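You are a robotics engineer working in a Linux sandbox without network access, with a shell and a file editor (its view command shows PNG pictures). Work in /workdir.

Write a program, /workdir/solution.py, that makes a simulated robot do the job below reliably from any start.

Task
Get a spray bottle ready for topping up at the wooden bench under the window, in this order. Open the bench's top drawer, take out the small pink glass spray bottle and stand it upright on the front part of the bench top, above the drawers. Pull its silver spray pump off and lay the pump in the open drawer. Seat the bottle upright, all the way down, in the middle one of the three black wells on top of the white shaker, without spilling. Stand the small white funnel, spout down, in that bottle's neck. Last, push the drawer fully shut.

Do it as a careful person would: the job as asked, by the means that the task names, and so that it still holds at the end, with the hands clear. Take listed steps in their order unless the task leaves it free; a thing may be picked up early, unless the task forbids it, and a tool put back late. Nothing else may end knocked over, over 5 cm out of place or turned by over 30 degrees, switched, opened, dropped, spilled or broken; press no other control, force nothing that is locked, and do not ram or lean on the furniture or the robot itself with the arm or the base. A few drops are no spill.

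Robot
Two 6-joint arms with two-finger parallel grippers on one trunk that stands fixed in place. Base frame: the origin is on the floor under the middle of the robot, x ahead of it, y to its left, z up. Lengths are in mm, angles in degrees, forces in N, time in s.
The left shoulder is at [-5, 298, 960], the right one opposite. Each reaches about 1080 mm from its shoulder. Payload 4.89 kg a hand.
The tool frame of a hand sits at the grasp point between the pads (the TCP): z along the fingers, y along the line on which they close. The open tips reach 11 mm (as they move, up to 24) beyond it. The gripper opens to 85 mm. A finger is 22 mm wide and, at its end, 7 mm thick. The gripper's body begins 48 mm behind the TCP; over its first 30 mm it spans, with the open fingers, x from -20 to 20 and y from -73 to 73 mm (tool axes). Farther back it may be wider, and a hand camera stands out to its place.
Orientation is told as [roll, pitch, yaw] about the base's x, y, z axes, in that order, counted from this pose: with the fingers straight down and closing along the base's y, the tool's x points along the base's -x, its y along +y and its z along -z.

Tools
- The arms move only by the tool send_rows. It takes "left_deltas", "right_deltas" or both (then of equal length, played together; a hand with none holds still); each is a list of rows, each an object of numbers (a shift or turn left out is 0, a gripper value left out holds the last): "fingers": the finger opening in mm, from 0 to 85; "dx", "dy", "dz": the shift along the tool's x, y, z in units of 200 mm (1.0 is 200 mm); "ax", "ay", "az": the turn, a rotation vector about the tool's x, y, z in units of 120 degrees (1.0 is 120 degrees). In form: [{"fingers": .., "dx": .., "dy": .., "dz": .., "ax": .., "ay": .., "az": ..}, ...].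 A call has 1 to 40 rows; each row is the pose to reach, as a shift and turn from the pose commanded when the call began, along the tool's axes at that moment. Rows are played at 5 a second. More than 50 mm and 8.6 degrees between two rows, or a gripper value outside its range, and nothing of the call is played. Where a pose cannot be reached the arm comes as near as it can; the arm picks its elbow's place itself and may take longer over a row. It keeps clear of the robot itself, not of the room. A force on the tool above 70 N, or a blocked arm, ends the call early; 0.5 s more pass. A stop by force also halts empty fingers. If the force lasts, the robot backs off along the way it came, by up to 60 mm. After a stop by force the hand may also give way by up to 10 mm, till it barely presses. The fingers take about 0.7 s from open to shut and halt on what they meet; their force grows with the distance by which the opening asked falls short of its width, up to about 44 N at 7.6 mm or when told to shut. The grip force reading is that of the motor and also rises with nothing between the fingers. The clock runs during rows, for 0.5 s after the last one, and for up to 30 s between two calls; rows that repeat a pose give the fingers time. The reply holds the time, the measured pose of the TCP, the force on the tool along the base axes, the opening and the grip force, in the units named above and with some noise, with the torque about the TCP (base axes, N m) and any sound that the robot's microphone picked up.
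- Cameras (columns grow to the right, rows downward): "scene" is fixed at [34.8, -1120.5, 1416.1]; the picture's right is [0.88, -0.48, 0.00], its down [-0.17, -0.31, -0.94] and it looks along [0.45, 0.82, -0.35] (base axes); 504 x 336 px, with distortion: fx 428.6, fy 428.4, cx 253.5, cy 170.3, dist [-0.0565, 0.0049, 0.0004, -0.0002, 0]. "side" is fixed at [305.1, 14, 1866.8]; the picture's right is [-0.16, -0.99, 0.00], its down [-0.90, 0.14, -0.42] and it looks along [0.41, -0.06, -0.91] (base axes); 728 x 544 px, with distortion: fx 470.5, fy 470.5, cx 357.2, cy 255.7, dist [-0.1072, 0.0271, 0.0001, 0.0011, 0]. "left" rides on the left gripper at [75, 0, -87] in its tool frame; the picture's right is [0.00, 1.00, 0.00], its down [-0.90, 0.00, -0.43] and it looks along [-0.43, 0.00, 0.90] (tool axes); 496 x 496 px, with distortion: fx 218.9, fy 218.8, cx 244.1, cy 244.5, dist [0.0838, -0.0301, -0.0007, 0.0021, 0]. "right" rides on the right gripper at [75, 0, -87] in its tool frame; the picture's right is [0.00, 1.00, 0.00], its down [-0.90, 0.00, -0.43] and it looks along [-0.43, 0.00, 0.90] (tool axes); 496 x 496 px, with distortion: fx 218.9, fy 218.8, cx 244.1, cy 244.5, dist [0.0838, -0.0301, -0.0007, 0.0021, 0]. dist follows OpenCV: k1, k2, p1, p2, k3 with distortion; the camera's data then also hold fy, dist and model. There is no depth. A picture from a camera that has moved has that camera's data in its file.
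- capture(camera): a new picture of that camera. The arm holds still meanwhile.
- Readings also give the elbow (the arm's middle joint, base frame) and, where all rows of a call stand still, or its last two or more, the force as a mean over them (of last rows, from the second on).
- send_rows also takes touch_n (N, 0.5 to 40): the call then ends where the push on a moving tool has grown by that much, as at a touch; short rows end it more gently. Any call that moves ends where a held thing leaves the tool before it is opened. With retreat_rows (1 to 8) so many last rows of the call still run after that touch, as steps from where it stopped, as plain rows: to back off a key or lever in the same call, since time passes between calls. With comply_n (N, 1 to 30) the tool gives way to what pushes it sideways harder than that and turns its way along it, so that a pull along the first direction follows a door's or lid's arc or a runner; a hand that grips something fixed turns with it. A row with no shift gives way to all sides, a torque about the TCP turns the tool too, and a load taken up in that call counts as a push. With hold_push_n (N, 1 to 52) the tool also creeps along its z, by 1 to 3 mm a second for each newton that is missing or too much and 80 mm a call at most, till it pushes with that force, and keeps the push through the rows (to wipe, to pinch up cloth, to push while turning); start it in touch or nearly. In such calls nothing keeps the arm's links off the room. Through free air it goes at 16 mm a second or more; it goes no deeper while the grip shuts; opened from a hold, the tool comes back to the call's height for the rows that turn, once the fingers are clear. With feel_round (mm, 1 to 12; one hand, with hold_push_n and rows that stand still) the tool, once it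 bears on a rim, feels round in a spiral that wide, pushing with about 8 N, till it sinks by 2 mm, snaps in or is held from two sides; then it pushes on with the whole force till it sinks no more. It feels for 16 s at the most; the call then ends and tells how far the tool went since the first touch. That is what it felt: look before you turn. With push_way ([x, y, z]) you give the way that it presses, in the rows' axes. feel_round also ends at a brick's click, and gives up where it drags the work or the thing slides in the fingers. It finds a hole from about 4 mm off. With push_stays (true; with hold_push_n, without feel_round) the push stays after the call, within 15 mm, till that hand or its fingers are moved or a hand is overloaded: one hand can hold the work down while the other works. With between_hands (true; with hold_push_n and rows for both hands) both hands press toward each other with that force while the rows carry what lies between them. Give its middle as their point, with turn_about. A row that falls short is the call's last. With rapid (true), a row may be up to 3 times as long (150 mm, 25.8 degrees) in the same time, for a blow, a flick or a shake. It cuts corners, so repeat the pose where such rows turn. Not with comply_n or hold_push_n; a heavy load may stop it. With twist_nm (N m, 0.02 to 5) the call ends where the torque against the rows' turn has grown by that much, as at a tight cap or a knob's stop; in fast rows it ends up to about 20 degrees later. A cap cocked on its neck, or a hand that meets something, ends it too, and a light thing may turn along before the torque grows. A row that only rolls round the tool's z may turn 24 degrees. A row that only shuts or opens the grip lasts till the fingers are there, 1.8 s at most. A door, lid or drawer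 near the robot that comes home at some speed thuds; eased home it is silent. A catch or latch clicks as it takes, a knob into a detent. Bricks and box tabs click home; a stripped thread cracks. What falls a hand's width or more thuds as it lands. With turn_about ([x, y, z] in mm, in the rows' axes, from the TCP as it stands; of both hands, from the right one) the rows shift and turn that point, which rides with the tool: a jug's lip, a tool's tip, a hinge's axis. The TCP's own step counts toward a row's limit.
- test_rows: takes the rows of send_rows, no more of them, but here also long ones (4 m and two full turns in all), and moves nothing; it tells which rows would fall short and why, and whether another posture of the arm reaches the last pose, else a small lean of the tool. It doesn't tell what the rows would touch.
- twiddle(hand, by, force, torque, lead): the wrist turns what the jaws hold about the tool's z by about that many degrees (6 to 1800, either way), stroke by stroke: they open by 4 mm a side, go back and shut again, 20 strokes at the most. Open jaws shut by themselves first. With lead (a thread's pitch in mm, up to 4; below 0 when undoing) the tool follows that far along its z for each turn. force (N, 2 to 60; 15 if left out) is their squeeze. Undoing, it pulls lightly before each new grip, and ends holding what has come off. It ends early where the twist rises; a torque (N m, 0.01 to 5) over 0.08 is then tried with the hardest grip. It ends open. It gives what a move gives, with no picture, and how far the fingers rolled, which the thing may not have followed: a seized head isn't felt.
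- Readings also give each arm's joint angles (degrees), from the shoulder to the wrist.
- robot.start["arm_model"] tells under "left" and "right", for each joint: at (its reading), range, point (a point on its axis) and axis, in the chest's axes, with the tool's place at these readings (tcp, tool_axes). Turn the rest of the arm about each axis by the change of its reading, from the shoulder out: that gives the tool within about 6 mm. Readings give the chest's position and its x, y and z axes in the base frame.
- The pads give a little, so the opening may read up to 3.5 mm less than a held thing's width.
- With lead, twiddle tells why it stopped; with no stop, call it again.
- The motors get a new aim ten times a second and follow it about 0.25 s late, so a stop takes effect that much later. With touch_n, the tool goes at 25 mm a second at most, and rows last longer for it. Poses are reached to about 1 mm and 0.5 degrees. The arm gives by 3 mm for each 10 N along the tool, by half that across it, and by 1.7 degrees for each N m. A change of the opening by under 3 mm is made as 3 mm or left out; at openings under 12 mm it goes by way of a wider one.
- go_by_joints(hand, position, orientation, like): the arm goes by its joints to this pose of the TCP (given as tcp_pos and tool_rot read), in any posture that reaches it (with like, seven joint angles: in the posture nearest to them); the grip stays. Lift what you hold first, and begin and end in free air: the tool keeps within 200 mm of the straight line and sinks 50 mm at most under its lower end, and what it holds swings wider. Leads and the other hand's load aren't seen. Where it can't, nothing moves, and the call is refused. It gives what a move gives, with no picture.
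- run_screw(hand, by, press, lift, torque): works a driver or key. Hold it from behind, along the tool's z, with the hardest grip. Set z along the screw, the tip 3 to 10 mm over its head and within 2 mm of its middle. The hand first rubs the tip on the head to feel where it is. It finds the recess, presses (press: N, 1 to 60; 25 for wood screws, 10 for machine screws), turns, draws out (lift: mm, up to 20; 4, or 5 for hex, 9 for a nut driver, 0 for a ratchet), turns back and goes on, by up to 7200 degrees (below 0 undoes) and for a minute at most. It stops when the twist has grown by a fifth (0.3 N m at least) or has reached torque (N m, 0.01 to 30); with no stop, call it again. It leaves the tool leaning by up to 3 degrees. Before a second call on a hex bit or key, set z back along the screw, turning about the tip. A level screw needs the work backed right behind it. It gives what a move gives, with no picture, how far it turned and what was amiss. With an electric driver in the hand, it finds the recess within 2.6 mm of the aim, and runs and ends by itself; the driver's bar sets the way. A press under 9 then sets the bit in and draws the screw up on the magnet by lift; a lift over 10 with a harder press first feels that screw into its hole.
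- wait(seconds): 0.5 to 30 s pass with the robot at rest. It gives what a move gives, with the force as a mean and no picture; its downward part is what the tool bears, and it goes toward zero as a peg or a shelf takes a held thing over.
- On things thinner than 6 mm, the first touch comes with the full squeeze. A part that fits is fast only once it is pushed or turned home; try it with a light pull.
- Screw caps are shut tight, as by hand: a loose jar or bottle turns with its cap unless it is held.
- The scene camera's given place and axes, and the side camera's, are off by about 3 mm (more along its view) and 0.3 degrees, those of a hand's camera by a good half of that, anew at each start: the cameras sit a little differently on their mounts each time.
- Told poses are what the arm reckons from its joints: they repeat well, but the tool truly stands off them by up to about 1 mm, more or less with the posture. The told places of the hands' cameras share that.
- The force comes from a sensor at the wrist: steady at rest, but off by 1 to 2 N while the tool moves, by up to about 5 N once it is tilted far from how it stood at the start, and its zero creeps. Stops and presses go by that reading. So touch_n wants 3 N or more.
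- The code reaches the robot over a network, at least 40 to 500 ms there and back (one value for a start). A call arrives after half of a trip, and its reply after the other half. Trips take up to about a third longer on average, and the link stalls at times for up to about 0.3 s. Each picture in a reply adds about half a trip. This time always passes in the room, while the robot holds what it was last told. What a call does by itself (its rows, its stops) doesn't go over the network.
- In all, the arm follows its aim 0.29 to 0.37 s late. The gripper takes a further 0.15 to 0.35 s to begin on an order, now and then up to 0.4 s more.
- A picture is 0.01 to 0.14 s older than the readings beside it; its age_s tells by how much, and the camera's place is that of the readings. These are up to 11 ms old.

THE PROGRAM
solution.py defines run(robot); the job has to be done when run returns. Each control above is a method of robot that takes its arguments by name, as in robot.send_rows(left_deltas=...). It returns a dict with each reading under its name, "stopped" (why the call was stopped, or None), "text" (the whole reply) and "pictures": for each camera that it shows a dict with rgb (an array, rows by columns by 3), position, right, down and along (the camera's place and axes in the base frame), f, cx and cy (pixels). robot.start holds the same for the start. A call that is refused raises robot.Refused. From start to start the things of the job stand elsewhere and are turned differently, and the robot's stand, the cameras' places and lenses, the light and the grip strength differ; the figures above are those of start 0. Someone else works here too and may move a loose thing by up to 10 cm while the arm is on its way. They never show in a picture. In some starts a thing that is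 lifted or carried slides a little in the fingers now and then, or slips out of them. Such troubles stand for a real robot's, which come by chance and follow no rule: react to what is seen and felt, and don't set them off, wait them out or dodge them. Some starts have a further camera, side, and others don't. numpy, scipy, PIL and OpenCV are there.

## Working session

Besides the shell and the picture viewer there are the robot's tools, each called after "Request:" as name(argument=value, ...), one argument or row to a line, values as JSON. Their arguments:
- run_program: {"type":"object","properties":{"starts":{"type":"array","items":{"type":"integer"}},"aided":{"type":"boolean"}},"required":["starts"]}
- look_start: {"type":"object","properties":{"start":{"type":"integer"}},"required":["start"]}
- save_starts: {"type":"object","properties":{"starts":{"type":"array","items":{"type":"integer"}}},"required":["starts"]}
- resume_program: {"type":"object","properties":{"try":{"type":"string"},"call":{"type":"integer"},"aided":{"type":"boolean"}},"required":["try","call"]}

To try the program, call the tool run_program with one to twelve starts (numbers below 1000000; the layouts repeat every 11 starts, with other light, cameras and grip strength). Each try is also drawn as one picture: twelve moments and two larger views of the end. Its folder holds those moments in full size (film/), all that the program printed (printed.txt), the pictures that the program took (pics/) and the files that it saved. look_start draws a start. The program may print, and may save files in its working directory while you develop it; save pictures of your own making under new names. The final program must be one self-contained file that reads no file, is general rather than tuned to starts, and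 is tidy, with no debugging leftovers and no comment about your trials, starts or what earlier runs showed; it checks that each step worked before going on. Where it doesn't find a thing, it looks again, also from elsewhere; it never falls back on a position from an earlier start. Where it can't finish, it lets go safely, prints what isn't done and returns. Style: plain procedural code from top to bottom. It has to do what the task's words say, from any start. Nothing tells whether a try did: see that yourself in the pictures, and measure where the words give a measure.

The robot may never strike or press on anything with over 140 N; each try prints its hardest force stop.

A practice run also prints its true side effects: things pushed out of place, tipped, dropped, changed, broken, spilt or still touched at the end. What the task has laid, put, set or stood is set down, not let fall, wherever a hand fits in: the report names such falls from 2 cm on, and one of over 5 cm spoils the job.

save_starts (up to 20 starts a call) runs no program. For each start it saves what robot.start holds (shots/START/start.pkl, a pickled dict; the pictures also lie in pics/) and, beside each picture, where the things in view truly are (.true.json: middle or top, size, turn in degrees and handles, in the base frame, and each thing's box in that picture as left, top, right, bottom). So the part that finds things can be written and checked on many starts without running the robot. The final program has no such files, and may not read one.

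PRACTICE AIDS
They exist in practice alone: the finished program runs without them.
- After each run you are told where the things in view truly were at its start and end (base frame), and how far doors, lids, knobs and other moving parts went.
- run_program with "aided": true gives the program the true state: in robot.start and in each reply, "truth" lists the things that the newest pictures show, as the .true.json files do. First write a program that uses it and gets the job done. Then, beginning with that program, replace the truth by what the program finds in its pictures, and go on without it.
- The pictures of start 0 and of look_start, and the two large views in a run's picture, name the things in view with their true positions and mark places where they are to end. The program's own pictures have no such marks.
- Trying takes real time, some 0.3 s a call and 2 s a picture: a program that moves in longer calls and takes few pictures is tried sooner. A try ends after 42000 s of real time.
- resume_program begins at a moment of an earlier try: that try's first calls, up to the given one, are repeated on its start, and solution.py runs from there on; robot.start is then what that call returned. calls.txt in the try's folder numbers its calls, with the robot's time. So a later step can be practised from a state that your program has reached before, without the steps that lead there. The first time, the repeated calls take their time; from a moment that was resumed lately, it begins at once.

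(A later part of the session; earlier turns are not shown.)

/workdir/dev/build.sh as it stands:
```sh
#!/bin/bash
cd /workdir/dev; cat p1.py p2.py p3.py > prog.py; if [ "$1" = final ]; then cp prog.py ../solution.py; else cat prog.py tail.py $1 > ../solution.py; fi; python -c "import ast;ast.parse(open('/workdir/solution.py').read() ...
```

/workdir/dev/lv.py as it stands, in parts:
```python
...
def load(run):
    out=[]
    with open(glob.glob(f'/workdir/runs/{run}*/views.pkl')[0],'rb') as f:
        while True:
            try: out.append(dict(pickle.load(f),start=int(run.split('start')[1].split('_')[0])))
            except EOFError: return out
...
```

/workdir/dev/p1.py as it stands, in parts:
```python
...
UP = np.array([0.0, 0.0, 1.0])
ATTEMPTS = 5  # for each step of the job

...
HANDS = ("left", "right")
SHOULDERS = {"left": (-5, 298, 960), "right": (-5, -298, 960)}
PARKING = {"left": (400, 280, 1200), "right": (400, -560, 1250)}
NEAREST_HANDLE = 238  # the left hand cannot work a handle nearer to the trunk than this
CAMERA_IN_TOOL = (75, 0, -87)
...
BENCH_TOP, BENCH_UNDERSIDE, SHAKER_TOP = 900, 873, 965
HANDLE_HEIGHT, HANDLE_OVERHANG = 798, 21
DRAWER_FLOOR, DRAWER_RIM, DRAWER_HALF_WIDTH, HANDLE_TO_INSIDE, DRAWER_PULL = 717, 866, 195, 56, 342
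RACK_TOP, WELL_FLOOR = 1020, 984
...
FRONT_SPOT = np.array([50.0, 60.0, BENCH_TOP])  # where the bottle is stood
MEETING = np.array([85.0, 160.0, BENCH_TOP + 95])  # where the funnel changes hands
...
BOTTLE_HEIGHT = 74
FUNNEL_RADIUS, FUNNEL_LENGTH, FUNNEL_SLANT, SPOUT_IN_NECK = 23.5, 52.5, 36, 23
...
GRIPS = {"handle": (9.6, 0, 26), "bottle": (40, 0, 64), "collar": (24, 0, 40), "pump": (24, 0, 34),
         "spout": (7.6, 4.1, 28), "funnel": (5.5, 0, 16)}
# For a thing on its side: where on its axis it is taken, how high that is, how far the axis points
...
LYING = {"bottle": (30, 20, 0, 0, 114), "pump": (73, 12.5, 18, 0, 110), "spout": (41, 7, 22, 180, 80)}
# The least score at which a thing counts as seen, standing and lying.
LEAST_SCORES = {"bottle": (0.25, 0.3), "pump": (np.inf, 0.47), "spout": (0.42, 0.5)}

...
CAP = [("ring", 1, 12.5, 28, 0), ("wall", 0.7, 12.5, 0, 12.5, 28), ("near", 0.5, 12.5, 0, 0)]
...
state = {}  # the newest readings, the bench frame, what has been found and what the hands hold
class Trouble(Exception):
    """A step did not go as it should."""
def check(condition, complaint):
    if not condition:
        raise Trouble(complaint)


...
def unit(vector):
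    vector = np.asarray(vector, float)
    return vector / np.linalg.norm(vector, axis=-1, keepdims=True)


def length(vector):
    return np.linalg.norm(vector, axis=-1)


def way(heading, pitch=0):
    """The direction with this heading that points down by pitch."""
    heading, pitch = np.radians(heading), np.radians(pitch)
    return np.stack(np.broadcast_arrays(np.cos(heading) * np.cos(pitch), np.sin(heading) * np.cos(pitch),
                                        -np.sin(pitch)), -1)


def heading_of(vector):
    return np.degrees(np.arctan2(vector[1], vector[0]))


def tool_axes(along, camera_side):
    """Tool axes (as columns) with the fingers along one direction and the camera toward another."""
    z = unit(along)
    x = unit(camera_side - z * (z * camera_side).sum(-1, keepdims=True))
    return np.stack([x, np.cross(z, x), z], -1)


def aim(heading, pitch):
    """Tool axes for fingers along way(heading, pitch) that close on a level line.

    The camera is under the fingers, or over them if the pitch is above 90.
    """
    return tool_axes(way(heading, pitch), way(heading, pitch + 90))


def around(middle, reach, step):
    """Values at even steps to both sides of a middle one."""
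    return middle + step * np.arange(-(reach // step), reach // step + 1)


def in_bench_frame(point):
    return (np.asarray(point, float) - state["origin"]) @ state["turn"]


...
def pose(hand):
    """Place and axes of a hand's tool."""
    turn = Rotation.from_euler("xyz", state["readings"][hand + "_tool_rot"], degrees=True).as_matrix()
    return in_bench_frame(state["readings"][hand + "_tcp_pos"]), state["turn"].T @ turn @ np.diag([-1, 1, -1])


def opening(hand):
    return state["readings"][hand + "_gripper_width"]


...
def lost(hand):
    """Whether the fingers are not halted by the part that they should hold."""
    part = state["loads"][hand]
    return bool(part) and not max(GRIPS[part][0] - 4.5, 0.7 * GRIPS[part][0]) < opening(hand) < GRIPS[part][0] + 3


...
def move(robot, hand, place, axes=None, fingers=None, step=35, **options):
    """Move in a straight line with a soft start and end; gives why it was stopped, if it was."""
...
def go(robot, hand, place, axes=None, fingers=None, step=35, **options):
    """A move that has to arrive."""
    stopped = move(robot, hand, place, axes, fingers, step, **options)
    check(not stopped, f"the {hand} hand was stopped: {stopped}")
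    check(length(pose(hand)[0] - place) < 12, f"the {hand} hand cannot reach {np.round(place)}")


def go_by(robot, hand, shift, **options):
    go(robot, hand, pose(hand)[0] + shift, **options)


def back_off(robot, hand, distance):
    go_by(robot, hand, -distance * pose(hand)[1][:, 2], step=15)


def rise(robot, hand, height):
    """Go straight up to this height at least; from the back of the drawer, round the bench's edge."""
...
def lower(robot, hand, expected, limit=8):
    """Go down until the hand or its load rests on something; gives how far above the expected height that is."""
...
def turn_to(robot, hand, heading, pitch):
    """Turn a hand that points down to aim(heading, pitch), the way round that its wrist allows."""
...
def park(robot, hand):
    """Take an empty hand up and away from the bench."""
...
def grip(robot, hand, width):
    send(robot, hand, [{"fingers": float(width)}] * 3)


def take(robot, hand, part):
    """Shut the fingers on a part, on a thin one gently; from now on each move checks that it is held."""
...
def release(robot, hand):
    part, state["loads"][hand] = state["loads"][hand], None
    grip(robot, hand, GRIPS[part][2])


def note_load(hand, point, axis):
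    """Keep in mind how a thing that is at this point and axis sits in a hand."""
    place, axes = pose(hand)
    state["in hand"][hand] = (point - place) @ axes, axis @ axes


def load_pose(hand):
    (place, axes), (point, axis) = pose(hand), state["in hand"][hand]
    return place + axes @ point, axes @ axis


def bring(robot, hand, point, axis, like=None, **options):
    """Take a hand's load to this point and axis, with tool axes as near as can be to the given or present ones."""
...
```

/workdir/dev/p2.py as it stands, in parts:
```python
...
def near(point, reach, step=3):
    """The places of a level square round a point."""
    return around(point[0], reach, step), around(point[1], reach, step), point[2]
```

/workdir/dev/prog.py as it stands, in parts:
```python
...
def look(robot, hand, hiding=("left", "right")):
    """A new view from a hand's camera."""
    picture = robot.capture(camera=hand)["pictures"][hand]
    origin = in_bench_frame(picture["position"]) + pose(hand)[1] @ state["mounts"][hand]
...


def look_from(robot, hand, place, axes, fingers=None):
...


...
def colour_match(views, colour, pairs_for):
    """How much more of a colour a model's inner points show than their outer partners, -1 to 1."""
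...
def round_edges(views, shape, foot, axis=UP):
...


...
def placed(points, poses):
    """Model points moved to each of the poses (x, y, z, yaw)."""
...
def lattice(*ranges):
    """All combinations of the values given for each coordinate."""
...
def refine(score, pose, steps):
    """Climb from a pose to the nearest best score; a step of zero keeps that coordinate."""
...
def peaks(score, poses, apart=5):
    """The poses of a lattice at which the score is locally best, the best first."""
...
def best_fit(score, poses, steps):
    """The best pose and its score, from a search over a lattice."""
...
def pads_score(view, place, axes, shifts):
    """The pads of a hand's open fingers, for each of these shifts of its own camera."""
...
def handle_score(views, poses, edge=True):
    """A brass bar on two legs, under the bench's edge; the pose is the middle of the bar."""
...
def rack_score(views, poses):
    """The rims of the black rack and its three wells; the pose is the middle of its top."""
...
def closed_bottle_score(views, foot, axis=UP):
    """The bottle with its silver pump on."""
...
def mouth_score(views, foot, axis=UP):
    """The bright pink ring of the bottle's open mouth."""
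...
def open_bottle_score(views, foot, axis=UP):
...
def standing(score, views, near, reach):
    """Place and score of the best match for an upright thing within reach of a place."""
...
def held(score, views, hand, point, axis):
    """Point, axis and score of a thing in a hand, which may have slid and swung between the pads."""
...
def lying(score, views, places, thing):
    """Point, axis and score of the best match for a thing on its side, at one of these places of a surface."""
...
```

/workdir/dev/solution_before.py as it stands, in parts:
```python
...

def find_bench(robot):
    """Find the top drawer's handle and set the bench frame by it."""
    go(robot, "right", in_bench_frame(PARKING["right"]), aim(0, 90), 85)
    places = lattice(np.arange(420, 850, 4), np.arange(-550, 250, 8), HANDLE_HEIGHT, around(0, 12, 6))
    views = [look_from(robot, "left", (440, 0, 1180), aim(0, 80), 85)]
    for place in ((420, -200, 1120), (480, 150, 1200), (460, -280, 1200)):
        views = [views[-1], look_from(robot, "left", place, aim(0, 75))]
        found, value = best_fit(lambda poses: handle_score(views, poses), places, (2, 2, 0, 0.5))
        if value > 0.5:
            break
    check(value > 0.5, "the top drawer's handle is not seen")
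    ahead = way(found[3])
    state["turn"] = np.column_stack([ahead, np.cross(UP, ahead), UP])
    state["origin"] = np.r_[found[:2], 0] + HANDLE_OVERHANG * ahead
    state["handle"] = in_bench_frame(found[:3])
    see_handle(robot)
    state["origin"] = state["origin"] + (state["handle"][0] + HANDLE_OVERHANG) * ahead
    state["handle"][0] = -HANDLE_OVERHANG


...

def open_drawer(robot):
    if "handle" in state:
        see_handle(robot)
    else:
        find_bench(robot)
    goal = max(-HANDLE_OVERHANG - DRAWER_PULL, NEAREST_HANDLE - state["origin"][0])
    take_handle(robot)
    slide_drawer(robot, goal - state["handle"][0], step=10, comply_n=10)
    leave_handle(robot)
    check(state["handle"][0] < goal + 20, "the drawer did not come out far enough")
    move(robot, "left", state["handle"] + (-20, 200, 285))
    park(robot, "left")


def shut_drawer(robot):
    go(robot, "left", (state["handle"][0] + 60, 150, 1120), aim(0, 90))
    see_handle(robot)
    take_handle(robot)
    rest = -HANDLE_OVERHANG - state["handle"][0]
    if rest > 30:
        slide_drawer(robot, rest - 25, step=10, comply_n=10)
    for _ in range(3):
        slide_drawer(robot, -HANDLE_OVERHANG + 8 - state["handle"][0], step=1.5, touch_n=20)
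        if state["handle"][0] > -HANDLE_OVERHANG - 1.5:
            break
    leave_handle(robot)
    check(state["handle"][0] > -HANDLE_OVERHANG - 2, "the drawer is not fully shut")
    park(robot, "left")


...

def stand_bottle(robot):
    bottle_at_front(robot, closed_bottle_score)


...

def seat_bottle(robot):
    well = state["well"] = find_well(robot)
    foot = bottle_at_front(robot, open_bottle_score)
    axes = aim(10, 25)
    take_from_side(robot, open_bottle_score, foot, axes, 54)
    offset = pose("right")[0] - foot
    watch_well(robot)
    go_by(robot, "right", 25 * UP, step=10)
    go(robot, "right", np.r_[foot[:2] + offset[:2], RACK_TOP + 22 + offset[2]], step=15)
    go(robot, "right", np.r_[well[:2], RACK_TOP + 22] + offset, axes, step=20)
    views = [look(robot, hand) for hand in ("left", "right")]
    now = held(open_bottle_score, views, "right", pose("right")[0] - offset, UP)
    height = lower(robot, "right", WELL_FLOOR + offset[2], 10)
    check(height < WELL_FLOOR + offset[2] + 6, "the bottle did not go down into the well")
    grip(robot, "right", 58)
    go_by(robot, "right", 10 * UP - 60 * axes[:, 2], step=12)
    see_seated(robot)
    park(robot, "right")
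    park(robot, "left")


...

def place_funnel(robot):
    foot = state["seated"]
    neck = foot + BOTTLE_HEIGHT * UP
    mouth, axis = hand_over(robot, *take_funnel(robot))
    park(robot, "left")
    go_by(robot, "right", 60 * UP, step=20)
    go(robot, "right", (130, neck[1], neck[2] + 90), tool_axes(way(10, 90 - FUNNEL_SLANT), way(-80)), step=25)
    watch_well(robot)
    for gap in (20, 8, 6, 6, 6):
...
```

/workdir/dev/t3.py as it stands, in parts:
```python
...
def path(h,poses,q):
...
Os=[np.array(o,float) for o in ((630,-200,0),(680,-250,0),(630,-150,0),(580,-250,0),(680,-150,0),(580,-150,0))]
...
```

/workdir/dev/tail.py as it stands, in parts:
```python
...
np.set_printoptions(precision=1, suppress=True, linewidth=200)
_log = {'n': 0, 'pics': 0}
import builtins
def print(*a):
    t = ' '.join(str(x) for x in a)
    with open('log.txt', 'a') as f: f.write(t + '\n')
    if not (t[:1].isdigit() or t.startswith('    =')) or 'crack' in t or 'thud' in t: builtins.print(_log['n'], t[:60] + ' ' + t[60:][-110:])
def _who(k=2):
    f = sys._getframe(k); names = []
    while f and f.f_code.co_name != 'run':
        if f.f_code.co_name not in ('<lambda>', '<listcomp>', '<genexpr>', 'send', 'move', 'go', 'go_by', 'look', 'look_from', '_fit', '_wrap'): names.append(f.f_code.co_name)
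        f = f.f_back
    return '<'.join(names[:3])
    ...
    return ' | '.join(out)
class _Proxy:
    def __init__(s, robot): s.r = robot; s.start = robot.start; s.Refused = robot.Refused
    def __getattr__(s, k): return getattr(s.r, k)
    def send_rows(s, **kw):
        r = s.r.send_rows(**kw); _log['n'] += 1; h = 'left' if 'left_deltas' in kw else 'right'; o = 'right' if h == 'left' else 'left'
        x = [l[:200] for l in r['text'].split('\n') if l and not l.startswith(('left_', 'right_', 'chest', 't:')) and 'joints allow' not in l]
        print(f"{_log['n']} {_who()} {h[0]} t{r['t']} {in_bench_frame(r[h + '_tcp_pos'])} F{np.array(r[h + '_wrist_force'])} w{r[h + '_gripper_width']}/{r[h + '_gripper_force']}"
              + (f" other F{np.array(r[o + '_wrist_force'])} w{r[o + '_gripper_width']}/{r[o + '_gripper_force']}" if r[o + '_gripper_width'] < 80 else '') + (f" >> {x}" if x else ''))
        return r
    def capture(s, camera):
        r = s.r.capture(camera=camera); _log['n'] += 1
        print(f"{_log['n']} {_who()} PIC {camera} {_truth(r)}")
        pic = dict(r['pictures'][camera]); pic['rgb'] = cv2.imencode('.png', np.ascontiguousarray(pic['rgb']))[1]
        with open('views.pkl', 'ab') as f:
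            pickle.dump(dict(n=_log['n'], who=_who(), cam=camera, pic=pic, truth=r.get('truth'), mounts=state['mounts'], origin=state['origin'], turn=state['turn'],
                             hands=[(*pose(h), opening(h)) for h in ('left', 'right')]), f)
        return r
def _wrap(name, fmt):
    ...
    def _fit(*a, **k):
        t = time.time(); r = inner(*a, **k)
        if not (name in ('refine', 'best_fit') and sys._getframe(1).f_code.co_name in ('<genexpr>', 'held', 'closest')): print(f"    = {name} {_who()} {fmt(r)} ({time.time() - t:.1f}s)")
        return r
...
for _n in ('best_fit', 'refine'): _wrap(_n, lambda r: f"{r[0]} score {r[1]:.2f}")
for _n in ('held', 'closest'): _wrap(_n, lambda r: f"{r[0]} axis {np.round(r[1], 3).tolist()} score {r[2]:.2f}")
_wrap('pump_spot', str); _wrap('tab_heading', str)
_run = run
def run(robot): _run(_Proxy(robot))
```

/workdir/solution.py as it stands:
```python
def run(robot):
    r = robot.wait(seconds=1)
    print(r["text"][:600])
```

```bash
cd /workdir/dev; sed -i 's/"spout": (7.6, 4.1, 28)/"spout": (7.6, 4.1, 40)/; s/^ATTEMPTS = 5/ATTEMPTS = 6/' p1.py
cat > p3.py <<'E'
# ---------------------------------------------------------------- room for the hands

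def drawer_front():
    """Where the inside of the open drawer begins."""
    return state["handle"][0] + HANDLE_TO_INSIDE


def obstacles(height):
    """Boxes (two corners each) that a hand has to keep clear of when it works at this height."""
    front, half = drawer_front(), DRAWER_HALF_WIDTH
    boxes = [((front - 22, -half - 35, 0), (front, half + 35, DRAWER_RIM)),
             ((front, half, 0), (0, half + 15, DRAWER_RIM)), ((front, -half - 15, 0), (0, -half, DRAWER_RIM))]
    if height < BENCH_TOP:
        return boxes + [((0, -999, BENCH_UNDERSIDE), (999, 999, BENCH_TOP)),
                        ((15, -999, BENCH_TOP), (999, 999, BENCH_TOP + 95))]
    if "bottle" in state:
        boxes.append((state["bottle"] - (20, 20, 0), state["bottle"] + (20, 20, BOTTLE_HEIGHT)))
    if "well" in state:
        x, y, _ = state["well"]
        boxes.append(((x - 36, y - 89, 0), (x + 36, y + 89, RACK_TOP)))
        if height < SHAKER_TOP:
            boxes.append(((x - 110, y - 120, 0), (x + 110, y + 120, SHAKER_TOP)))
    return boxes


def hand_balls(hand, places, axes, width):
    """Middles and radii of balls that cover a gripper, its camera and the arm's wrist, at each pose."""
    balls = [(0, 0, -80, 40), (0, 0, -120, 40), (0, 0, -170, 42), (0, 0, -242, 55), (75, 0, -100, 30),
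             (-36, 0, -100, 26), (-36, 0, -130, 26)]
    for side in (-1, 1):
        balls += [(0, side * (width / 2 + 5), 8, 14), (0, side * (width / 2 + 10), -15, 14),
                  (0, side * (width * 0.35 + 26), -35, 17), (0, side * (width * 0.15 + 43), -58, 20)]
    balls = np.array(balls, float)
    middles = places[:, None] + np.einsum("...ij,kj->...ki", axes, balls[:, :3])
    wrist = middles[:, 3]
    leftward = unit(np.cross(UP, wrist - in_bench_frame(SHOULDERS[hand])))
    backward = unit(np.cross(leftward, axes[..., 2]))
    outward = leftward * np.sign(SHOULDERS[hand][1])
    joints = [wrist + back * backward + out * outward for back, out in ((80, 0), (145, 0), (100, 90), (100, 165))]
    return np.concatenate([middles, np.stack(joints, 1)], 1), np.r_[balls[:, 3], [46] * 4]


def hand_room(hand, places, axes, width):
    """The gap that a hand at each of these poses leaves to the obstacles."""
    middles, radii = hand_balls(hand, places, axes, width)
    boxes = obstacles(places[:, 2].min())
    return np.min([length(middles - np.clip(middles, *box)) - radii for box in boxes], axis=(0, 2))


def roomiest(hand, part, middle, choices):
    """Of these tool axes, the first with ample room on the way in to a part, or else the one with most."""
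    paths = [middle - np.arange(10, 100, 20)[:, None] * axes[:, 2] for axes in choices]
    rooms = [min(15, hand_room(hand, path, axes, GRIPS[part][2]).min()) for path, axes in zip(paths, choices)]
    check(max(rooms) > -6, f"there is no room to take the {part}")
    return choices[np.argmax(rooms)]


# ---------------------------------------------------------------- finding and taking things

def surface(name):
    """The places of a surface on which a thing may be."""
    if name == "drawer":
        return np.arange(drawer_front() + 10, 40, 3), around(0, DRAWER_HALF_WIDTH - 10, 3), DRAWER_FLOOR
    if name == "shaker":
        return near(np.r_[state["well"][:2], SHAKER_TOP], 115)
    return np.arange(6, 240, 3), around({"bench middle": 90, "bench left": 350}[name], 180, 3), BENCH_TOP


def survey(robot, hand, places, sides=(-80, 0, 80)):
    """Three views of a surface from above."""
    x, y, z = min(np.mean(places[0]) + 5, 30), np.mean(places[1]), places[2] + 248
    return [look_from(robot, hand, (x + 30 * (i % 2), y + side, z), aim(0, 90), 85) for i, side in enumerate(sides)]


def find(robot, hand, part, score, surfaces):
    """Point and axis of a thing that stands or lies on one of these surfaces."""
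    least_standing, least_lying = LEAST_SCORES[part]
    for sides in ((-80, 0, 80), (130, 40, -130)):
        for places in map(surface, surfaces):
            views = survey(robot, hand, places, sides)
            if least_standing:
                point, value = standing(score, views, places)
                if value > least_standing:
                    return point, UP
            point, axis, value = lying(score, views, places, part)
            if value > least_lying:
                return point, axis
    raise Trouble(f"the {part} is not seen")


def hover(robot, hand, part, score, point, pose_for):
    """Come to rest over a standing thing, following it if it has been moved; gives its point."""
    for _ in range(4):
        views = [look_from(robot, hand, *pose_for(point), GRIPS[part][2])]
        before, (point, value) = point, standing(score, views, near(point, 110))
        check(value > LEAST_SCORES[part][0], f"the {part} is no longer where it was seen")
        if length(point - before) < 8:
            return point
    raise Trouble(f"the {part} does not stay in one place")


def take_lying(robot, hand, part, score, point, axis):
    """Pick up a thing that lies on its side."""
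    along, height, _, turn, best_pitch = LYING[part]
    for look_again in (True, True, False):
        middle, heading = point + along * axis, heading_of(axis) + turn
        axes = roomiest(hand, part, middle, [aim(heading, pitch) for pitch in (best_pitch, 90)])
        pitch = np.degrees(np.arccos(axes[:, 2] @ way(heading)))
        if abs((heading_of(pose(hand)[1][:, 1]) - heading + 90) % 360 - 180) > 20 or pose(hand)[0][2] > middle[2] + 150:
            rise(robot, hand, 1100)
            go(robot, hand, np.r_[middle[:2], max(1100, middle[2] + 150)])
            turn_to(robot, hand, heading, pitch)
        go(robot, hand, middle - 100 * axes[:, 2], axes, GRIPS[part][2], touch_n=10)
        if look_again:
            point, axis, value = lying(score, [look(robot, hand)], near(middle - height * UP, 110), part)
            check(value > LEAST_SCORES[part][1] - 0.05, f"the {part} is no longer where it was seen")
    tips = 25 * np.sin(np.radians(pitch)) + 11 * abs(np.cos(np.radians(pitch)))
    go(robot, hand, middle + axes[:, 2] * (tips - height) / axes[2, 2], step=8, touch_n=8)
    take(robot, hand, part)
    note_load(hand, point, axis)
    rise(robot, hand, max(1020, middle[2] + 150))
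    turn_to(robot, hand, 0, pitch)


# ---------------------------------------------------------------- the drawer

def set_camera(robot, hand):
    """See how a hand's camera truly sits, by the pads of its own fingers."""
    state["mounts"][hand] = np.zeros(3)
    grip(robot, hand, 85)
    for _ in range(2):
        view, shifts = look(robot, hand, hiding=()), lattice(around(0, 7, 1), around(0, 5, 1), around(0, 9, 1))
        shift, value = best_fit(lambda shifts: pads_score(view, *pose(hand), shifts), shifts, (0.5, 0.5, 0.5))
        if value > 0.5:
            state["mounts"][hand] = shift
            return
        park(robot, hand)


def find_bench(robot):
    """Find the top drawer's handle and set the bench frame by it."""
    state.update(origin=np.zeros(3), turn=np.eye(3))
    for hand in HANDS:
        set_camera(robot, hand)
    park(robot, "right")
    poses = lattice(np.arange(420, 850, 4), np.arange(-550, 250, 8), HANDLE_HEIGHT, around(0, 12, 6))
    views = [look_from(robot, "left", (440, 0, 1180), aim(0, 80))]
    for place in ((420, -200, 1120), (480, 150, 1200), (460, -280, 1200)):
        views = [views[-1], look_from(robot, "left", place, aim(0, 75))]
        found, value = best_fit(lambda poses: handle_score(views, poses), poses, (2, 2, 0, 0.5))
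        if value > 0.5:
            break
    check(value > 0.5, "the top drawer's handle is not seen")
    ahead = way(found[3])
    state["turn"] = np.column_stack([ahead, np.cross(UP, ahead), UP])
    state["origin"] = np.r_[found[:2], 0] + HANDLE_OVERHANG * ahead
    state["handle"] = in_bench_frame(found[:3])
    see_handle(robot)
    state["origin"] = state["origin"] + (state["handle"][0] + HANDLE_OVERHANG) * ahead
    state["handle"][0] = -HANDLE_OVERHANG


def handle_grip():
    """Place and axes of the left tool on the handle."""
    axes = tool_axes(way(0, 50) + (0, -0.36, 0), way(90))
    return state["handle"] + (0, 15, 0) - 8 * axes[:, 2], axes


def see_handle(robot):
    """From just in front of the handle, see how far out it stands."""
    (x, y, z), (place, axes) = state["handle"], handle_grip()
    if pose("left")[0][1] > 350:
        go(robot, "left", (min(x + 60, -120), 150, 1120), aim(0, 90))
    for offset in ((-20, 0, 30), (-50, 30, 90), (-20, -40, 130)):
        views = [look_from(robot, "left", place - 80 * axes[:, 2] + offset, axes, GRIPS["handle"][2])]
        poses = lattice(around(x, 45, 3), around(y, 12, 4), z, 0)
        found, value = best_fit(lambda poses: handle_score(views, poses, edge=False), poses, (1, 1, 0, 0))
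        if value > 0.5:
            state["handle"] = np.array([found[0], y, z])
            return
    raise Trouble("the drawer's handle is not seen")


def take_handle(robot):
    see_handle(robot)
    place, axes = handle_grip()
    go(robot, "left", place - 40 * axes[:, 2], axes)
    go(robot, "left", place, axes, step=8, touch_n=12)
    take(robot, "left", "handle")


def slide_drawer(robot, goal, **options):
    """Move the handle that the left hand holds along the runners, and keep track of it."""
    start = pose("left")[0]
    try:
        move(robot, "left", start + (goal - state["handle"][0], 0, 0), **options)
    finally:
        state["handle"] = state["handle"] + (pose("left")[0][0] - start[0], 0, 0)


def leave_handle(robot):
    release(robot, "left")
    back_off(robot, "left", 50)
    see_handle(robot)


def open_drawer(robot):
    goal = max(-HANDLE_OVERHANG - DRAWER_PULL, NEAREST_HANDLE - state["origin"][0])
    take_handle(robot)
    slide_drawer(robot, goal, step=10, comply_n=10)
    leave_handle(robot)
    check(state["handle"][0] < goal + 20, "the drawer did not come out far enough")
    move(robot, "left", state["handle"] + (-20, 200, 285))
    park(robot, "left")


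def shut_drawer(robot):
    shut = -HANDLE_OVERHANG
    take_handle(robot)
    if state["handle"][0] < shut - 20:
        slide_drawer(robot, shut - 12, step=10, comply_n=10)
    for _ in range(3):
        slide_drawer(robot, shut + 8, step=0.7, touch_n=20)
        if state["handle"][0] > shut - 1.5:
            break
    leave_handle(robot)
    check(state["handle"][0] > shut - 2, "the drawer is not fully shut")
    park(robot, "left")


# ---------------------------------------------------------------- the bottle

def over_bottle(foot):
    """The plainest pose over the bottle from which it can be taken."""
    choices = [aim(heading, pitch) for heading in (0, -45, 45, -90, 90, 150) for pitch in (80, 90, 65, 55)]
    axes = roomiest("right", "bottle", foot + 44 * UP, choices)
    return foot + 44 * UP - 90 * axes[:, 2], axes


def take_from_above(robot, foot):
    along = pose("right")[1][:, 2]
    place = foot + 44 * UP - 10 * along
    go(robot, "right", place - 70 * along)
    go(robot, "right", place, step=10, touch_n=8)
    take(robot, "right", "bottle")
    note_load("right", foot, UP)


def take_from_side(robot, score, foot, heading, height):
    """Take the standing bottle with the right hand, at this height over its foot."""
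    axes = aim(heading, 24)
    place = foot + height * UP - 10 * axes[:, 2]
    go(robot, "right", foot - 110 * way(heading, 30) + 85 * UP, aim(heading, 45), 70)
    views = [look_from(robot, "right", place - 60 * axes[:, 2], axes)]
    check(standing(score, views, near(foot, 6))[1] > 0.17, "the bottle is no longer where it was seen")
    go(robot, "right", place, axes, step=10, touch_n=8)
    take(robot, "right", "bottle")
    note_load("right", foot, UP)


def lift_bottle(robot, height):
    """Raise the bottle that the right hand holds until its foot is at this height at least."""
    rise(robot, "right", pose("right")[0][2] + height - load_pose("right")[0][2])


def set_down(robot, hand, floor):
    """Lower the bottle until it stands on a floor of this height, and let go of it."""
    gap = lower(robot, hand, pose(hand)[0][2] + floor - load_pose(hand)[0][2], 12)
    check(gap < (8 if floor == WELL_FLOOR else 25), "the bottle did not come all the way down")
    release(robot, hand)


def stand_at_front(robot):
    """Stand the bottle that the right hand holds near the bench's front edge."""
    own_axis = state["in hand"]["right"][1]
    like = aim(10, np.degrees(np.arctan2(-own_axis[2], -own_axis[0])))
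    if load_pose("right")[0][0] > 170:
        lift_bottle(robot, RACK_TOP + 22)
        bring(robot, "right", np.r_[FRONT_SPOT[:2], RACK_TOP + 22], UP, like, step=20)
    lift_bottle(robot, BENCH_TOP + 35)
    bring(robot, "right", FRONT_SPOT + 30 * UP, UP, like, step=25)
    set_down(robot, "right", BENCH_TOP)
    state["bottle"] = FRONT_SPOT
    back_off(robot, "right", 80)
    rise(robot, "right", BENCH_TOP + 130)


def bottle_at_front(robot, score):
    """See to it that the bottle stands at the front of the bench, under the right hand; gives its foot."""
    for _ in range(4):
        if "bottle" in state:
            foot, axis = state.pop("bottle"), UP
        else:
            foot, axis = find(robot, "right", "bottle", score, ("drawer", "bench middle", "bench left"))
        if axis[2] < 0.9:
            take_lying(robot, "right", "bottle", score, foot, axis)
        else:
            foot = hover(robot, "right", "bottle", score, foot, over_bottle)
            if np.all(np.abs(foot - FRONT_SPOT) < (15, 45, 1)):
                state["bottle"] = foot
                return foot
            take_from_above(robot, foot)
        stand_at_front(robot)
    raise Trouble("the bottle does not stay at the front of the bench")


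def stand_bottle(robot):
    bottle_at_front(robot, closed_bottle_score)


def find_well(robot):
    """The middle of the floor of the rack's middle well."""
    for y in (60, 220, -100):
        views = [look_from(robot, "right", (130, y, 1200), aim(0, 70), 85)]
        poses = lattice(np.arange(150, 430, 4), around(y, 220, 4), RACK_TOP, around(0, 10, 10))
        found, value = best_fit(lambda poses: rack_score(views, poses), poses, (2, 2, 0, 2))
        if value > 0.45:
            views.append(look_from(robot, "right", found[:3] + (-70, 0, 130), aim(0, 65)))
            found, value = refine(lambda poses: rack_score(views, poses), found, (2, 2, 0, 1))
            go(robot, "right", (90, found[1], 1150), aim(0, 70))
            if value > 0.45:
                return np.r_[found[:2], WELL_FLOOR]
    raise Trouble("the shaker's wells are not seen")


def watch_well(robot):
    """Bring the left hand's camera to where it sees the middle well from the side."""
    axes = aim(-42, 32)
    place = state["well"] + BOTTLE_HEIGHT * UP - 225 * way(-58, 24) - axes @ CAMERA_IN_TOOL
    go(robot, "left", place + (-60, 40, 30), axes, 20)
    go(robot, "left", place, axes)


def stop_watching(robot):
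    go_by(robot, "left", (-60, 40, 30))
    park(robot, "left")


def well_views(robot):
    """Two close views of the middle well from the right hand, which then parks."""
    views = [look_from(robot, "right", state["well"] + 165 * UP - 55 * way(heading), aim(heading, 50), 70)
             for heading in (35, -20)]
    park(robot, "right")
    return views


def bottle_seated(robot):
    """Whether the bottle is seen standing on the floor of the middle well; notes just where."""
    well = state["well"]
    foot, value = standing(open_bottle_score, well_views(robot), [around(middle, 10.5, 1.5) for middle in well])
    seated = value > 0.22 and np.all(np.abs(foot - well) < (8, 8, 5))
    if seated:
        state["bottle"] = np.r_[foot[:2], WELL_FLOOR]
    return seated


def seat_bottle(robot):
    if "well" not in state:
        state["well"] = find_well(robot)
    elif bottle_seated(robot):
        return
    over_well = np.r_[state["well"][:2], RACK_TOP + 22]
    take_from_side(robot, open_bottle_score, bottle_at_front(robot, open_bottle_score), 10, 54)
    watch_well(robot)
    lift_bottle(robot, over_well[2])
    bring(robot, "right", over_well, UP, step=20)
    foot, axis, value = held(open_bottle_score, [look(robot, hand) for hand in HANDS], "right")
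    check(value > 0.2, "the bottle is not seen in the right hand")
    if length(foot - over_well) > 4:
        note_load("right", foot, axis)
        bring(robot, "right", over_well, UP, step=10)
    set_down(robot, "right", WELL_FLOOR)
    go_by(robot, "right", 10 * UP - 60 * pose("right")[1][:, 2], step=12)
    stop_watching(robot)
    check(bottle_seated(robot), "the bottle is not seen seated in the middle well")


# ---------------------------------------------------------------- the pump

def pump_spot(views):
    """Place and axes of the left tool that leave the pump and the fingers most room between the drawer's caps."""
    caps, values = peaks(lambda foot: round_edges(views, CAP, foot), lattice(*surface("drawer")), 7)
    gaps = KDTree(caps[values > 0.4 * np.median(values[:10]), :2])
    discs = [(-5, 0, 14), (11, 0, 8)] + [(-along, 0, 3) for along in range(17, 72, 9)]  # x, y, radius
    discs += [(along, side * across, 10) for along, across in ((-10, 20), (6, 21), (14, 25)) for side in (-1, 1)]
    discs = np.array(discs, float)
    poses = lattice(np.arange(drawer_front(), -60, 4), around(20, 130, 4), DRAWER_FLOOR + 26, range(60, 111, 10))
    poses = poses.reshape(-1, 4)
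    middles = placed(discs * (1, 1, 0), poses)[..., :2]
    to_caps = (gaps.query(middles)[0] - 12.5 - discs[:, 2]).min(-1)
    to_walls = np.minimum(DRAWER_HALF_WIDTH - np.abs(middles[..., 1]), middles[..., 0] - drawer_front()).min(-1)
    axes = aim(poses[:, 3], LYING["pump"][-1])
    on_the_way = [hand_room("left", poses[:, :3] + up * UP, axes, GRIPS["pump"][2]) - 8 for up in range(0, 160, 25)]
    room = np.min([to_caps, to_walls - 15, *on_the_way], axis=0)
    best = room.argmax()
    check(room[best] > 2, "no free place for the pump is seen in the drawer")
    return poses[best, :3], axes[best]


def pull_pump(robot, foot):
    """The right hand holds the bottle low down while the left one pulls the pump up by its collar."""
    take_from_side(robot, closed_bottle_score, foot, 35, 24)
    axes = aim(-90, 35)
    place = foot + 77 * UP - 11 * axes[:, 2]
    go(robot, "left", place - 70 * axes[:, 2] + 60 * UP, axes, GRIPS["collar"][2])
    go(robot, "left", place - 45 * axes[:, 2], axes)
    go(robot, "left", place, axes, step=8, touch_n=10)
    note_load("left", foot, UP)
    take(robot, "left", "collar")
    for height, step in ((20, 2), (85, 10)):
        go(robot, "left", place + height * UP, step=step)
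        check(not lost("right"), "the bottle came up with the pump")
    state["loads"]["left"] = "pump"
    go(robot, "left", (-80, 150, place[2] + 80), step=25)
    set_down(robot, "right", BENCH_TOP)
    back_off(robot, "right", 70)
    park(robot, "right")


def lay_pump(robot, place, axes):
    rise(robot, "left", 1020)
    go(robot, "left", (-110, 100, 1020), aim(0, 90))
    go(robot, "left", place + 220 * UP, axes)
    go(robot, "left", place + 40 * UP, step=20, touch_n=10)
    check(lower(robot, "left", place[2], 12) < 12, "the pump did not come down on the drawer's floor")
    release(robot, "left")
    go_by(robot, "left", 60 * UP, step=12)
    go_by(robot, "left", 160 * UP)


def move_pump(robot):
    """Bring the pump into the drawer: from the bottle or, if it has slipped, from wherever it lies."""
    if not state["loads"]["left"]:
        state["pump spot"] = pump_spot(survey(robot, "right", surface("drawer")))
        foot = bottle_at_front(robot, bottle_score)
        views = [look(robot, "right")]
        if closed_bottle_score(views, foot[None]) > open_bottle_score(views, foot[None]):
            pull_pump(robot, foot)
        else:
            park(robot, "right")
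            point, axis = find(robot, "left", "pump", pump_score, ("drawer", "bench middle", "bench left"))
            if point[2] > BENCH_TOP:
                take_lying(robot, "left", "pump", pump_score, point, axis)
    if state["loads"]["left"]:
        lay_pump(robot, *state["pump spot"])
        find(robot, "left", "pump", pump_score, ["drawer"])
    park(robot, "left")


# ---------------------------------------------------------------- the funnel

def tab_heading(views, mouth):
    """Which way the tab on the rim of the standing funnel points."""
    poses = lattice(*mouth, range(0, 360, 4)).reshape(-1, 4)
    inner = [(x, y, 1) for x in (27, 30) for y in (-1.5, 1.5)]
    outer = [(x, y, 1) for x in (27, 30) for y in (-9, 9)]
    return poses[colour_match(views, "white", lambda eye: (placed(inner, poses), placed(outer, poses))).argmax(), 3]


def take_standing_funnel(robot, mouth):
    """Take the funnel by its spout, with its tab away from where the other hand will take hold."""
    mouth = hover(robot, "left", "spout", funnel_score, mouth, lambda point: (point + 135 * UP, aim(0, 85)))
    views = [look(robot, "left")]
    tab = way(tab_heading(views, mouth))
    choices = [aim(heading, 72) for heading in (0, -30, 30, -60, 55, -90, 90) if way(heading) @ tab > -0.6]
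    axes = roomiest("left", "spout", mouth + 41 * UP, choices)
    views.append(look_from(robot, "left", mouth + 40 * UP - 60 * axes[:, 2], axes))
    found, value = standing(funnel_score, views[1:], near(mouth, 30))
    check(value > 0.4 and length(found - mouth) < 8, "the funnel is no longer where it was seen")
    mouth = standing(funnel_score, views, near(mouth, 6))[0]
    go(robot, "left", mouth + 41 * UP - 14 * axes[:, 2], axes, step=8, touch_n=8)
    take(robot, "left", "spout")
    note_load("left", mouth, UP)
    rise(robot, "left", max(1020, mouth[2] + 125))


def hand_over(robot):
    """The left hand holds the funnel level; the right one pinches its wall, which keeps it round."""
    along_fingers = state["in hand"]["left"][1][2] < -0.5
    giving, level = aim(90, 155) if along_fingers else tool_axes(way(0, 8), way(90)), way(90, -7)
    go(robot, "left", (75, 260, max(1030, pose("left")[0][2])), aim(0, 90))
    bring(robot, "left", MEETING + (0, 20, 30), level, giving)
    bring(robot, "left", MEETING, level)
    go(robot, "right", MEETING + (-30, -130, 150), tool_axes(way(90, 60), way(180)), 22)
    go(robot, "right", MEETING + (0, -75, 60), tool_axes(way(90, 28), way(180)))
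    mouth, axis, value = held(funnel_score, [look(robot, hand) for hand in HANDS], "left")
    check(value > 0.4, "the funnel is not seen in the left hand")
    note_load("left", mouth, axis)
    top = tool_axes(axis, UP)[:, 0]
    cos, sin = np.cos(np.radians(FUNNEL_SLANT)), np.sin(np.radians(FUNNEL_SLANT))
    inward, outward = cos * axis - sin * top, sin * axis + cos * top
    place = mouth + FUNNEL_RADIUS * top - 14 * inward - 1.3 * outward
    go(robot, "right", place - 25 * inward, tool_axes(inward, np.cross(top, axis)))
    go(robot, "right", place, step=8)
    take(robot, "right", "funnel")
    note_load("right", mouth, axis)
    release(robot, "left")
    back_off(robot, "left", 70)
    park(robot, "left")


def camera_error(view, foot):
    """How far a view's camera is off to the side, going by where it shows the mouth of the bottle."""
    sideways = tool_axes(foot + BOTTLE_HEIGHT * UP - view["origin"], UP)[:, :2].T
    shift, _ = best_fit(lambda shifts: open_bottle_score([view], foot + shifts @ sideways),
                        lattice(around(0, 8, 1), around(0, 8, 1)), (0.5, 0.5))
    shift, value = refine(lambda shifts: mouth_score([view], foot + shifts @ sideways), shift, (0.5, 0.5))
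    check(value > 0.2, "the bottle's mouth is not seen")
    return shift @ sideways


def see_spout(robot, errors):
    """See how the funnel sits in the right hand; gives where the tip of its spout is."""
    views = [look(robot, hand, hiding=()) for hand in HANDS]
    views = [dict(view, origin=view["origin"] - error) for view, error in zip(views, errors)]
    mouth, axis, value = held(hanging_funnel_score, views, "right")
    check(value > 0.28, "the funnel is not seen in the right hand")
    note_load("right", mouth, axis)
    return mouth + FUNNEL_LENGTH * axis


def insert_funnel(robot):
    """Guide the spout into the neck, with both hands' cameras looking on."""
    foot = state["bottle"]
    neck = foot + BOTTLE_HEIGHT * UP
    on_neck = neck + FUNNEL_LENGTH * UP
    rise(robot, "right", pose("right")[0][2] + 60)
    bring(robot, "right", on_neck + (-150, 0, 25), -UP, tool_axes(way(25, 90 - FUNNEL_SLANT), way(-65)), step=25)
    watch_well(robot)
    bring(robot, "right", on_neck + 18 * UP, -UP, step=20)
    errors = [camera_error(look(robot, hand), foot) for hand in HANDS]
    see_spout(robot, errors)
    for _ in range(3):
        bring(robot, "right", on_neck + 6 * UP, -UP, step=12)
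        miss = see_spout(robot, errors) - neck
        if length(miss[:2]) < 1.5:
            break
    check(length(miss[:2]) < 3, "the spout does not come over the neck")
    go_by(robot, "right", 4 * UP - miss)
    level = pose("right")[0] - 4 * UP
    for depth in (8, SPOUT_IN_NECK + 1):
        move(robot, "right", level - depth * UP, step=3, touch_n=4)
        miss = see_spout(robot, errors) - (neck - depth * UP)
        check(length(miss[:2]) < 6 and miss[2] < 6, "the spout did not go into the neck")
    release(robot, "right")
    back_off(robot, "right", 45)
    stop_watching(robot)


def funnel_in_neck(robot):
    """Whether the funnel is seen standing in the bottle's neck."""
    mouth = state["bottle"] + (BOTTLE_HEIGHT + FUNNEL_LENGTH - SPOUT_IN_NECK) * UP
    found, value = standing(hanging_funnel_score, well_views(robot), [around(middle, 6, 1) for middle in mouth])
    return value > 0.25 and length(found - mouth) < 8


def place_funnel(robot):
    if not any(state["loads"].values()):
        if "funnel taken" in state and funnel_in_neck(robot):
            return
        mouth, axis = find(robot, "left", "spout", funnel_score, ("bench left", "bench middle", "drawer", "shaker"))
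        if axis[2] < 0.9:
            take_lying(robot, "left", "spout", funnel_score, mouth, axis)
        else:
            take_standing_funnel(robot, mouth)
    if state["loads"]["left"]:
        hand_over(robot)
    state["funnel taken"] = True
    insert_funnel(robot)
    check(funnel_in_neck(robot), "the funnel is not seen standing in the neck")


# ---------------------------------------------------------------- the job

def recover(robot):
    """After a mishap: put the bottle down, keep hold of the pump or funnel, and park the empty hands."""
    loads = state["loads"]
    for hand in HANDS:
        if lost(hand) or loads[hand] == "handle":
            release(robot, hand)
    for hand in HANDS:
        if loads[hand] == "bottle" and abs(load_pose(hand)[0][2] - BENCH_TOP) > 5:
            stand_at_front(robot)
        elif loads[hand] in ("bottle", "collar"):
            set_down(robot, hand, BENCH_TOP)
        place, axes = pose(hand)
        if not loads[hand] and length(place - in_bench_frame(PARKING[hand])) > 20:
            move(robot, hand, place - 60 * axes[:, 2] + 5 * UP, step=15)
            park(robot, hand)


def put_aside(robot, hand):
    """Lay whatever a hand still holds on the free front part of the bench."""
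    rise(robot, hand, 1150)
    move(robot, hand, (60, 190, 1150))
    move(robot, hand, (60, 190, BENCH_TOP + 100), touch_n=6)
    lower(robot, hand, BENCH_TOP + 25, 5)
    release(robot, hand)
    park(robot, hand)


def let_go(robot):
    for hand in HANDS:
        try:
            recover(robot)
            if state["loads"][hand]:
                put_aside(robot, hand)
        except Trouble as trouble:
            print(f"While letting go: {trouble}.")


def carry_out(robot, job, step):
    """Do a step of the job, starting it anew after each mishap; gives whether it is done."""
    for attempt in range(ATTEMPTS):
        try:
            if attempt:
                recover(robot)
            step(robot)
            return True
        except Trouble as trouble:
            print(f"While trying to {job}: {trouble}.")
    return False


def run(robot):
    state.update(readings=dict(robot.start), mounts={}, loads=dict.fromkeys(HANDS))
    state["in hand"] = {}
    steps = [("find the drawer", find_bench), ("open the drawer", open_drawer),
             ("stand the bottle on the bench", stand_bottle), ("lay the pump in the drawer", move_pump),
             ("seat the bottle in the shaker", seat_bottle), ("stand the funnel in the bottle", place_funnel),
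             ("shut the drawer", shut_drawer)]
    for number, (job, step) in enumerate(steps):
        if not carry_out(robot, job, step):
            let_go(robot)
            print("Not done: " + "; ".join(job for job, _ in steps[number:]) + ".")
            return
    print("The bottle is ready for topping up.")
E
sed -i 's/"pump": (np.inf, 0.47)/"pump": (None, 0.47)/' p1.py
python - <<'E'
s=open('tail.py').read()
s=s.replace("for _n in ('held', 'closest'):","for _n in ('held', 'lying'):").replace("('<genexpr>', 'held', 'closest')","('<genexpr>', 'held', 'lying')")
s=s.replace("_wrap('pump_spot', str)","_wrap('pump_spot', lambda r: f'{r[0]} {heading_of(r[1][:, 1]) - 90:.0f}')")
s=s.replace("'look_from', '_fit', '_wrap'","'look_from', '_fit', '_wrap', 'bring', 'grip', '_carry', 'carry_out'")
s=s.replace("""(f" >> {x}" if x else ''))""","""(f" >> {x}" if x else '') + _gap(r))""")
s=s.replace("class _Proxy:",'''def _gap(r):
    old = state['readings']; state['readings'] = dict(old, **r)
    (a, ra), (b, rb) = [hand_balls(h, pose(h)[0][None], pose(h)[1], opening(h)) for h in HANDS]
    state['readings'] = old
    g = (length(a[0][:, None] - b[0][None]) - ra[:, None] - rb[None]).min()
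    return f" GAP {g:.0f}" if g < 25 else ''
class _Proxy:''')
s=s.replace("""        r = s.r.send_rows(**kw); _log['n'] += 1;""","""        for hook in HOOKS: hook(s.r, kw)
        r = s.r.send_rows(**kw); _log['n'] += 1;""")
s=s.replace("_log = {'n': 0, 'pics': 0}","_log = {'n': 0, 'pics': 0}; HOOKS = []; PRESET = {}; SKIP = []; STOP = []")
s=s.replace("""_run = run
""","""_co = carry_out
def _carry(robot, job, step):
    if PRESET: state.update(PRESET); PRESET.clear()
    if step.__name__ in SKIP: return True
    ok = _co(robot, job, step)
    with open('state_' + step.__name__ + '.pkl', 'wb') as f: pickle.dump(dict({k: v for k, v in state.items() if k != 'readings'}, n=_log['n']), f)
    if step.__name__ in STOP: SKIP.extend(['open_drawer', 'stand_bottle', 'move_pump', 'seat_bottle', 'place_funnel', 'shut_drawer'])
    return ok
carry_out = _carry
_run = run
""")
s=s.replace("if not (t[:1].isdigit() or t.startswith('    =')) or 'crack' in t or 'thud' in t: builtins.print(_log['n'], t[:60] + ' ' + t[60:][-110:])","if not (t[:1].isdigit() or t.startswith('    =')) or 'crack' in t or 'thud' in t: builtins.print(_log['n'], t[:150] if not t[:1].isdigit() else t[:50] + ' ' + t[50:][-60:])")
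open('tail.py','w').write(s)
E
cat > pre.py <<'E'
import sys,glob,pickle,numpy as np
# pre.py RUN LASTDONESTEP [extra python]
order=['find_bench','open_drawer','stand_bottle','move_pump','seat_bottle','place_funnel','shut_drawer']
st=pickle.load(open(glob.glob(f'/workdir/runs/{sys.argv[1]}*/state_{sys.argv[2]}.pkl')[0],'rb'))
print('call',st.pop('n'),file=sys.stderr)
with np.printoptions(precision=8,suppress=True): print("\nfrom numpy import array\nPRESET.update(%r)\nSKIP+=%r"%(st,order[:order.index(sys.argv[2])+1]))
for x in sys.argv[3:]: print(x)
E
./build.sh; python -m pyflakes prog.py; awk 'length>120' prog.py; wc -l prog.py
```

```text
1243 prog.py
python3.13: No module named pyflakes
```

```bash
cd /workdir/dev; wc -l p1.py p2.py p3.py; grep -c "^def " p2.py; grep "^def " prog.py | sort | uniq -d; cat > t6.py <<'E'
from t3 import path,qL,qR,Os,np
import prog as P
for O in Os[1],Os[3],Os[4],Os[5]:
    print('O',O)
    g=P.tool_axes(P.way(12,8),P.way(102))
    print(' give2',path('left',[(O+[75,260,1030],P.aim(0,90)),(O+[60,220,1030],g),(O+[60,200,1000],g),(O+[-10,185,1010],g)],qL))
    for h in (35,-20): print(' well',path('right',[(O+[290,90,1149]-55*P.way(h),P.aim(h,50))],qR))
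    print(' shaker',path('left',[(O+[30,90,1213],P.aim(0,90)),(O+[220,90,1120],P.aim(0,90)),(O+[220,90,990],P.aim(0,80))],qL))
E
python t6.py
```

```text
  268 p1.py
  338 p2.py
  637 p3.py
 1243 total
35
O [ 680. -250.    0.]
 give2 [[21, 46, 42, 88, 90, 21], [37, 52, 78, 208, 138, -81], [38, 57, 75, 209, 139, -81], [43, 52, 82, 211, 144, -79]]
 well [[0, 38, 54, 127, 69, -28]]
 well [[15, 45, 43, 122, 112, 28]]
 shaker ['X']
O [ 580. -250.    0.]
 give2 [[24, 31, 66, 97, 90, 24], [43, 46, 92, 214, 144, -79], [44, 50, 88, 215, 145, -78], [50, 47, 94, 214, 151, -75]]
 well [[0, 24, 77, 135, 69, -28]]
 well [[17, 30, 68, 131, 113, 30]]
 shaker ['X']
O [ 680. -150.    0.]
 give2 [[14, 37, 56, 94, 90, 14], [29, 46, 93, 218, 130, -83], [31, 50, 90, 219, 132, -83], [36, 45, 98, 221, 137, -81]]
 well [[8, 43, 46, 126, 73, -21]]
 well [[22, 57, 20, 109, 115, 35]]
 shaker ['X']
O [ 580. -150.    0.]
 give2 [[16, 24, 77, 101, 90, 16], [34, 39, 106, 224, 136, -82], [36, 44, 103, 225, 138, -81], [43, 40, 109, 226, 144, -79]]
 well [[9, 28, 71, 136, 74, -20]]
 well [[25, 38, 54, 123, 117, 37]]
 shaker [[31, 38, 29, 66, 90, 31], 'X']
```

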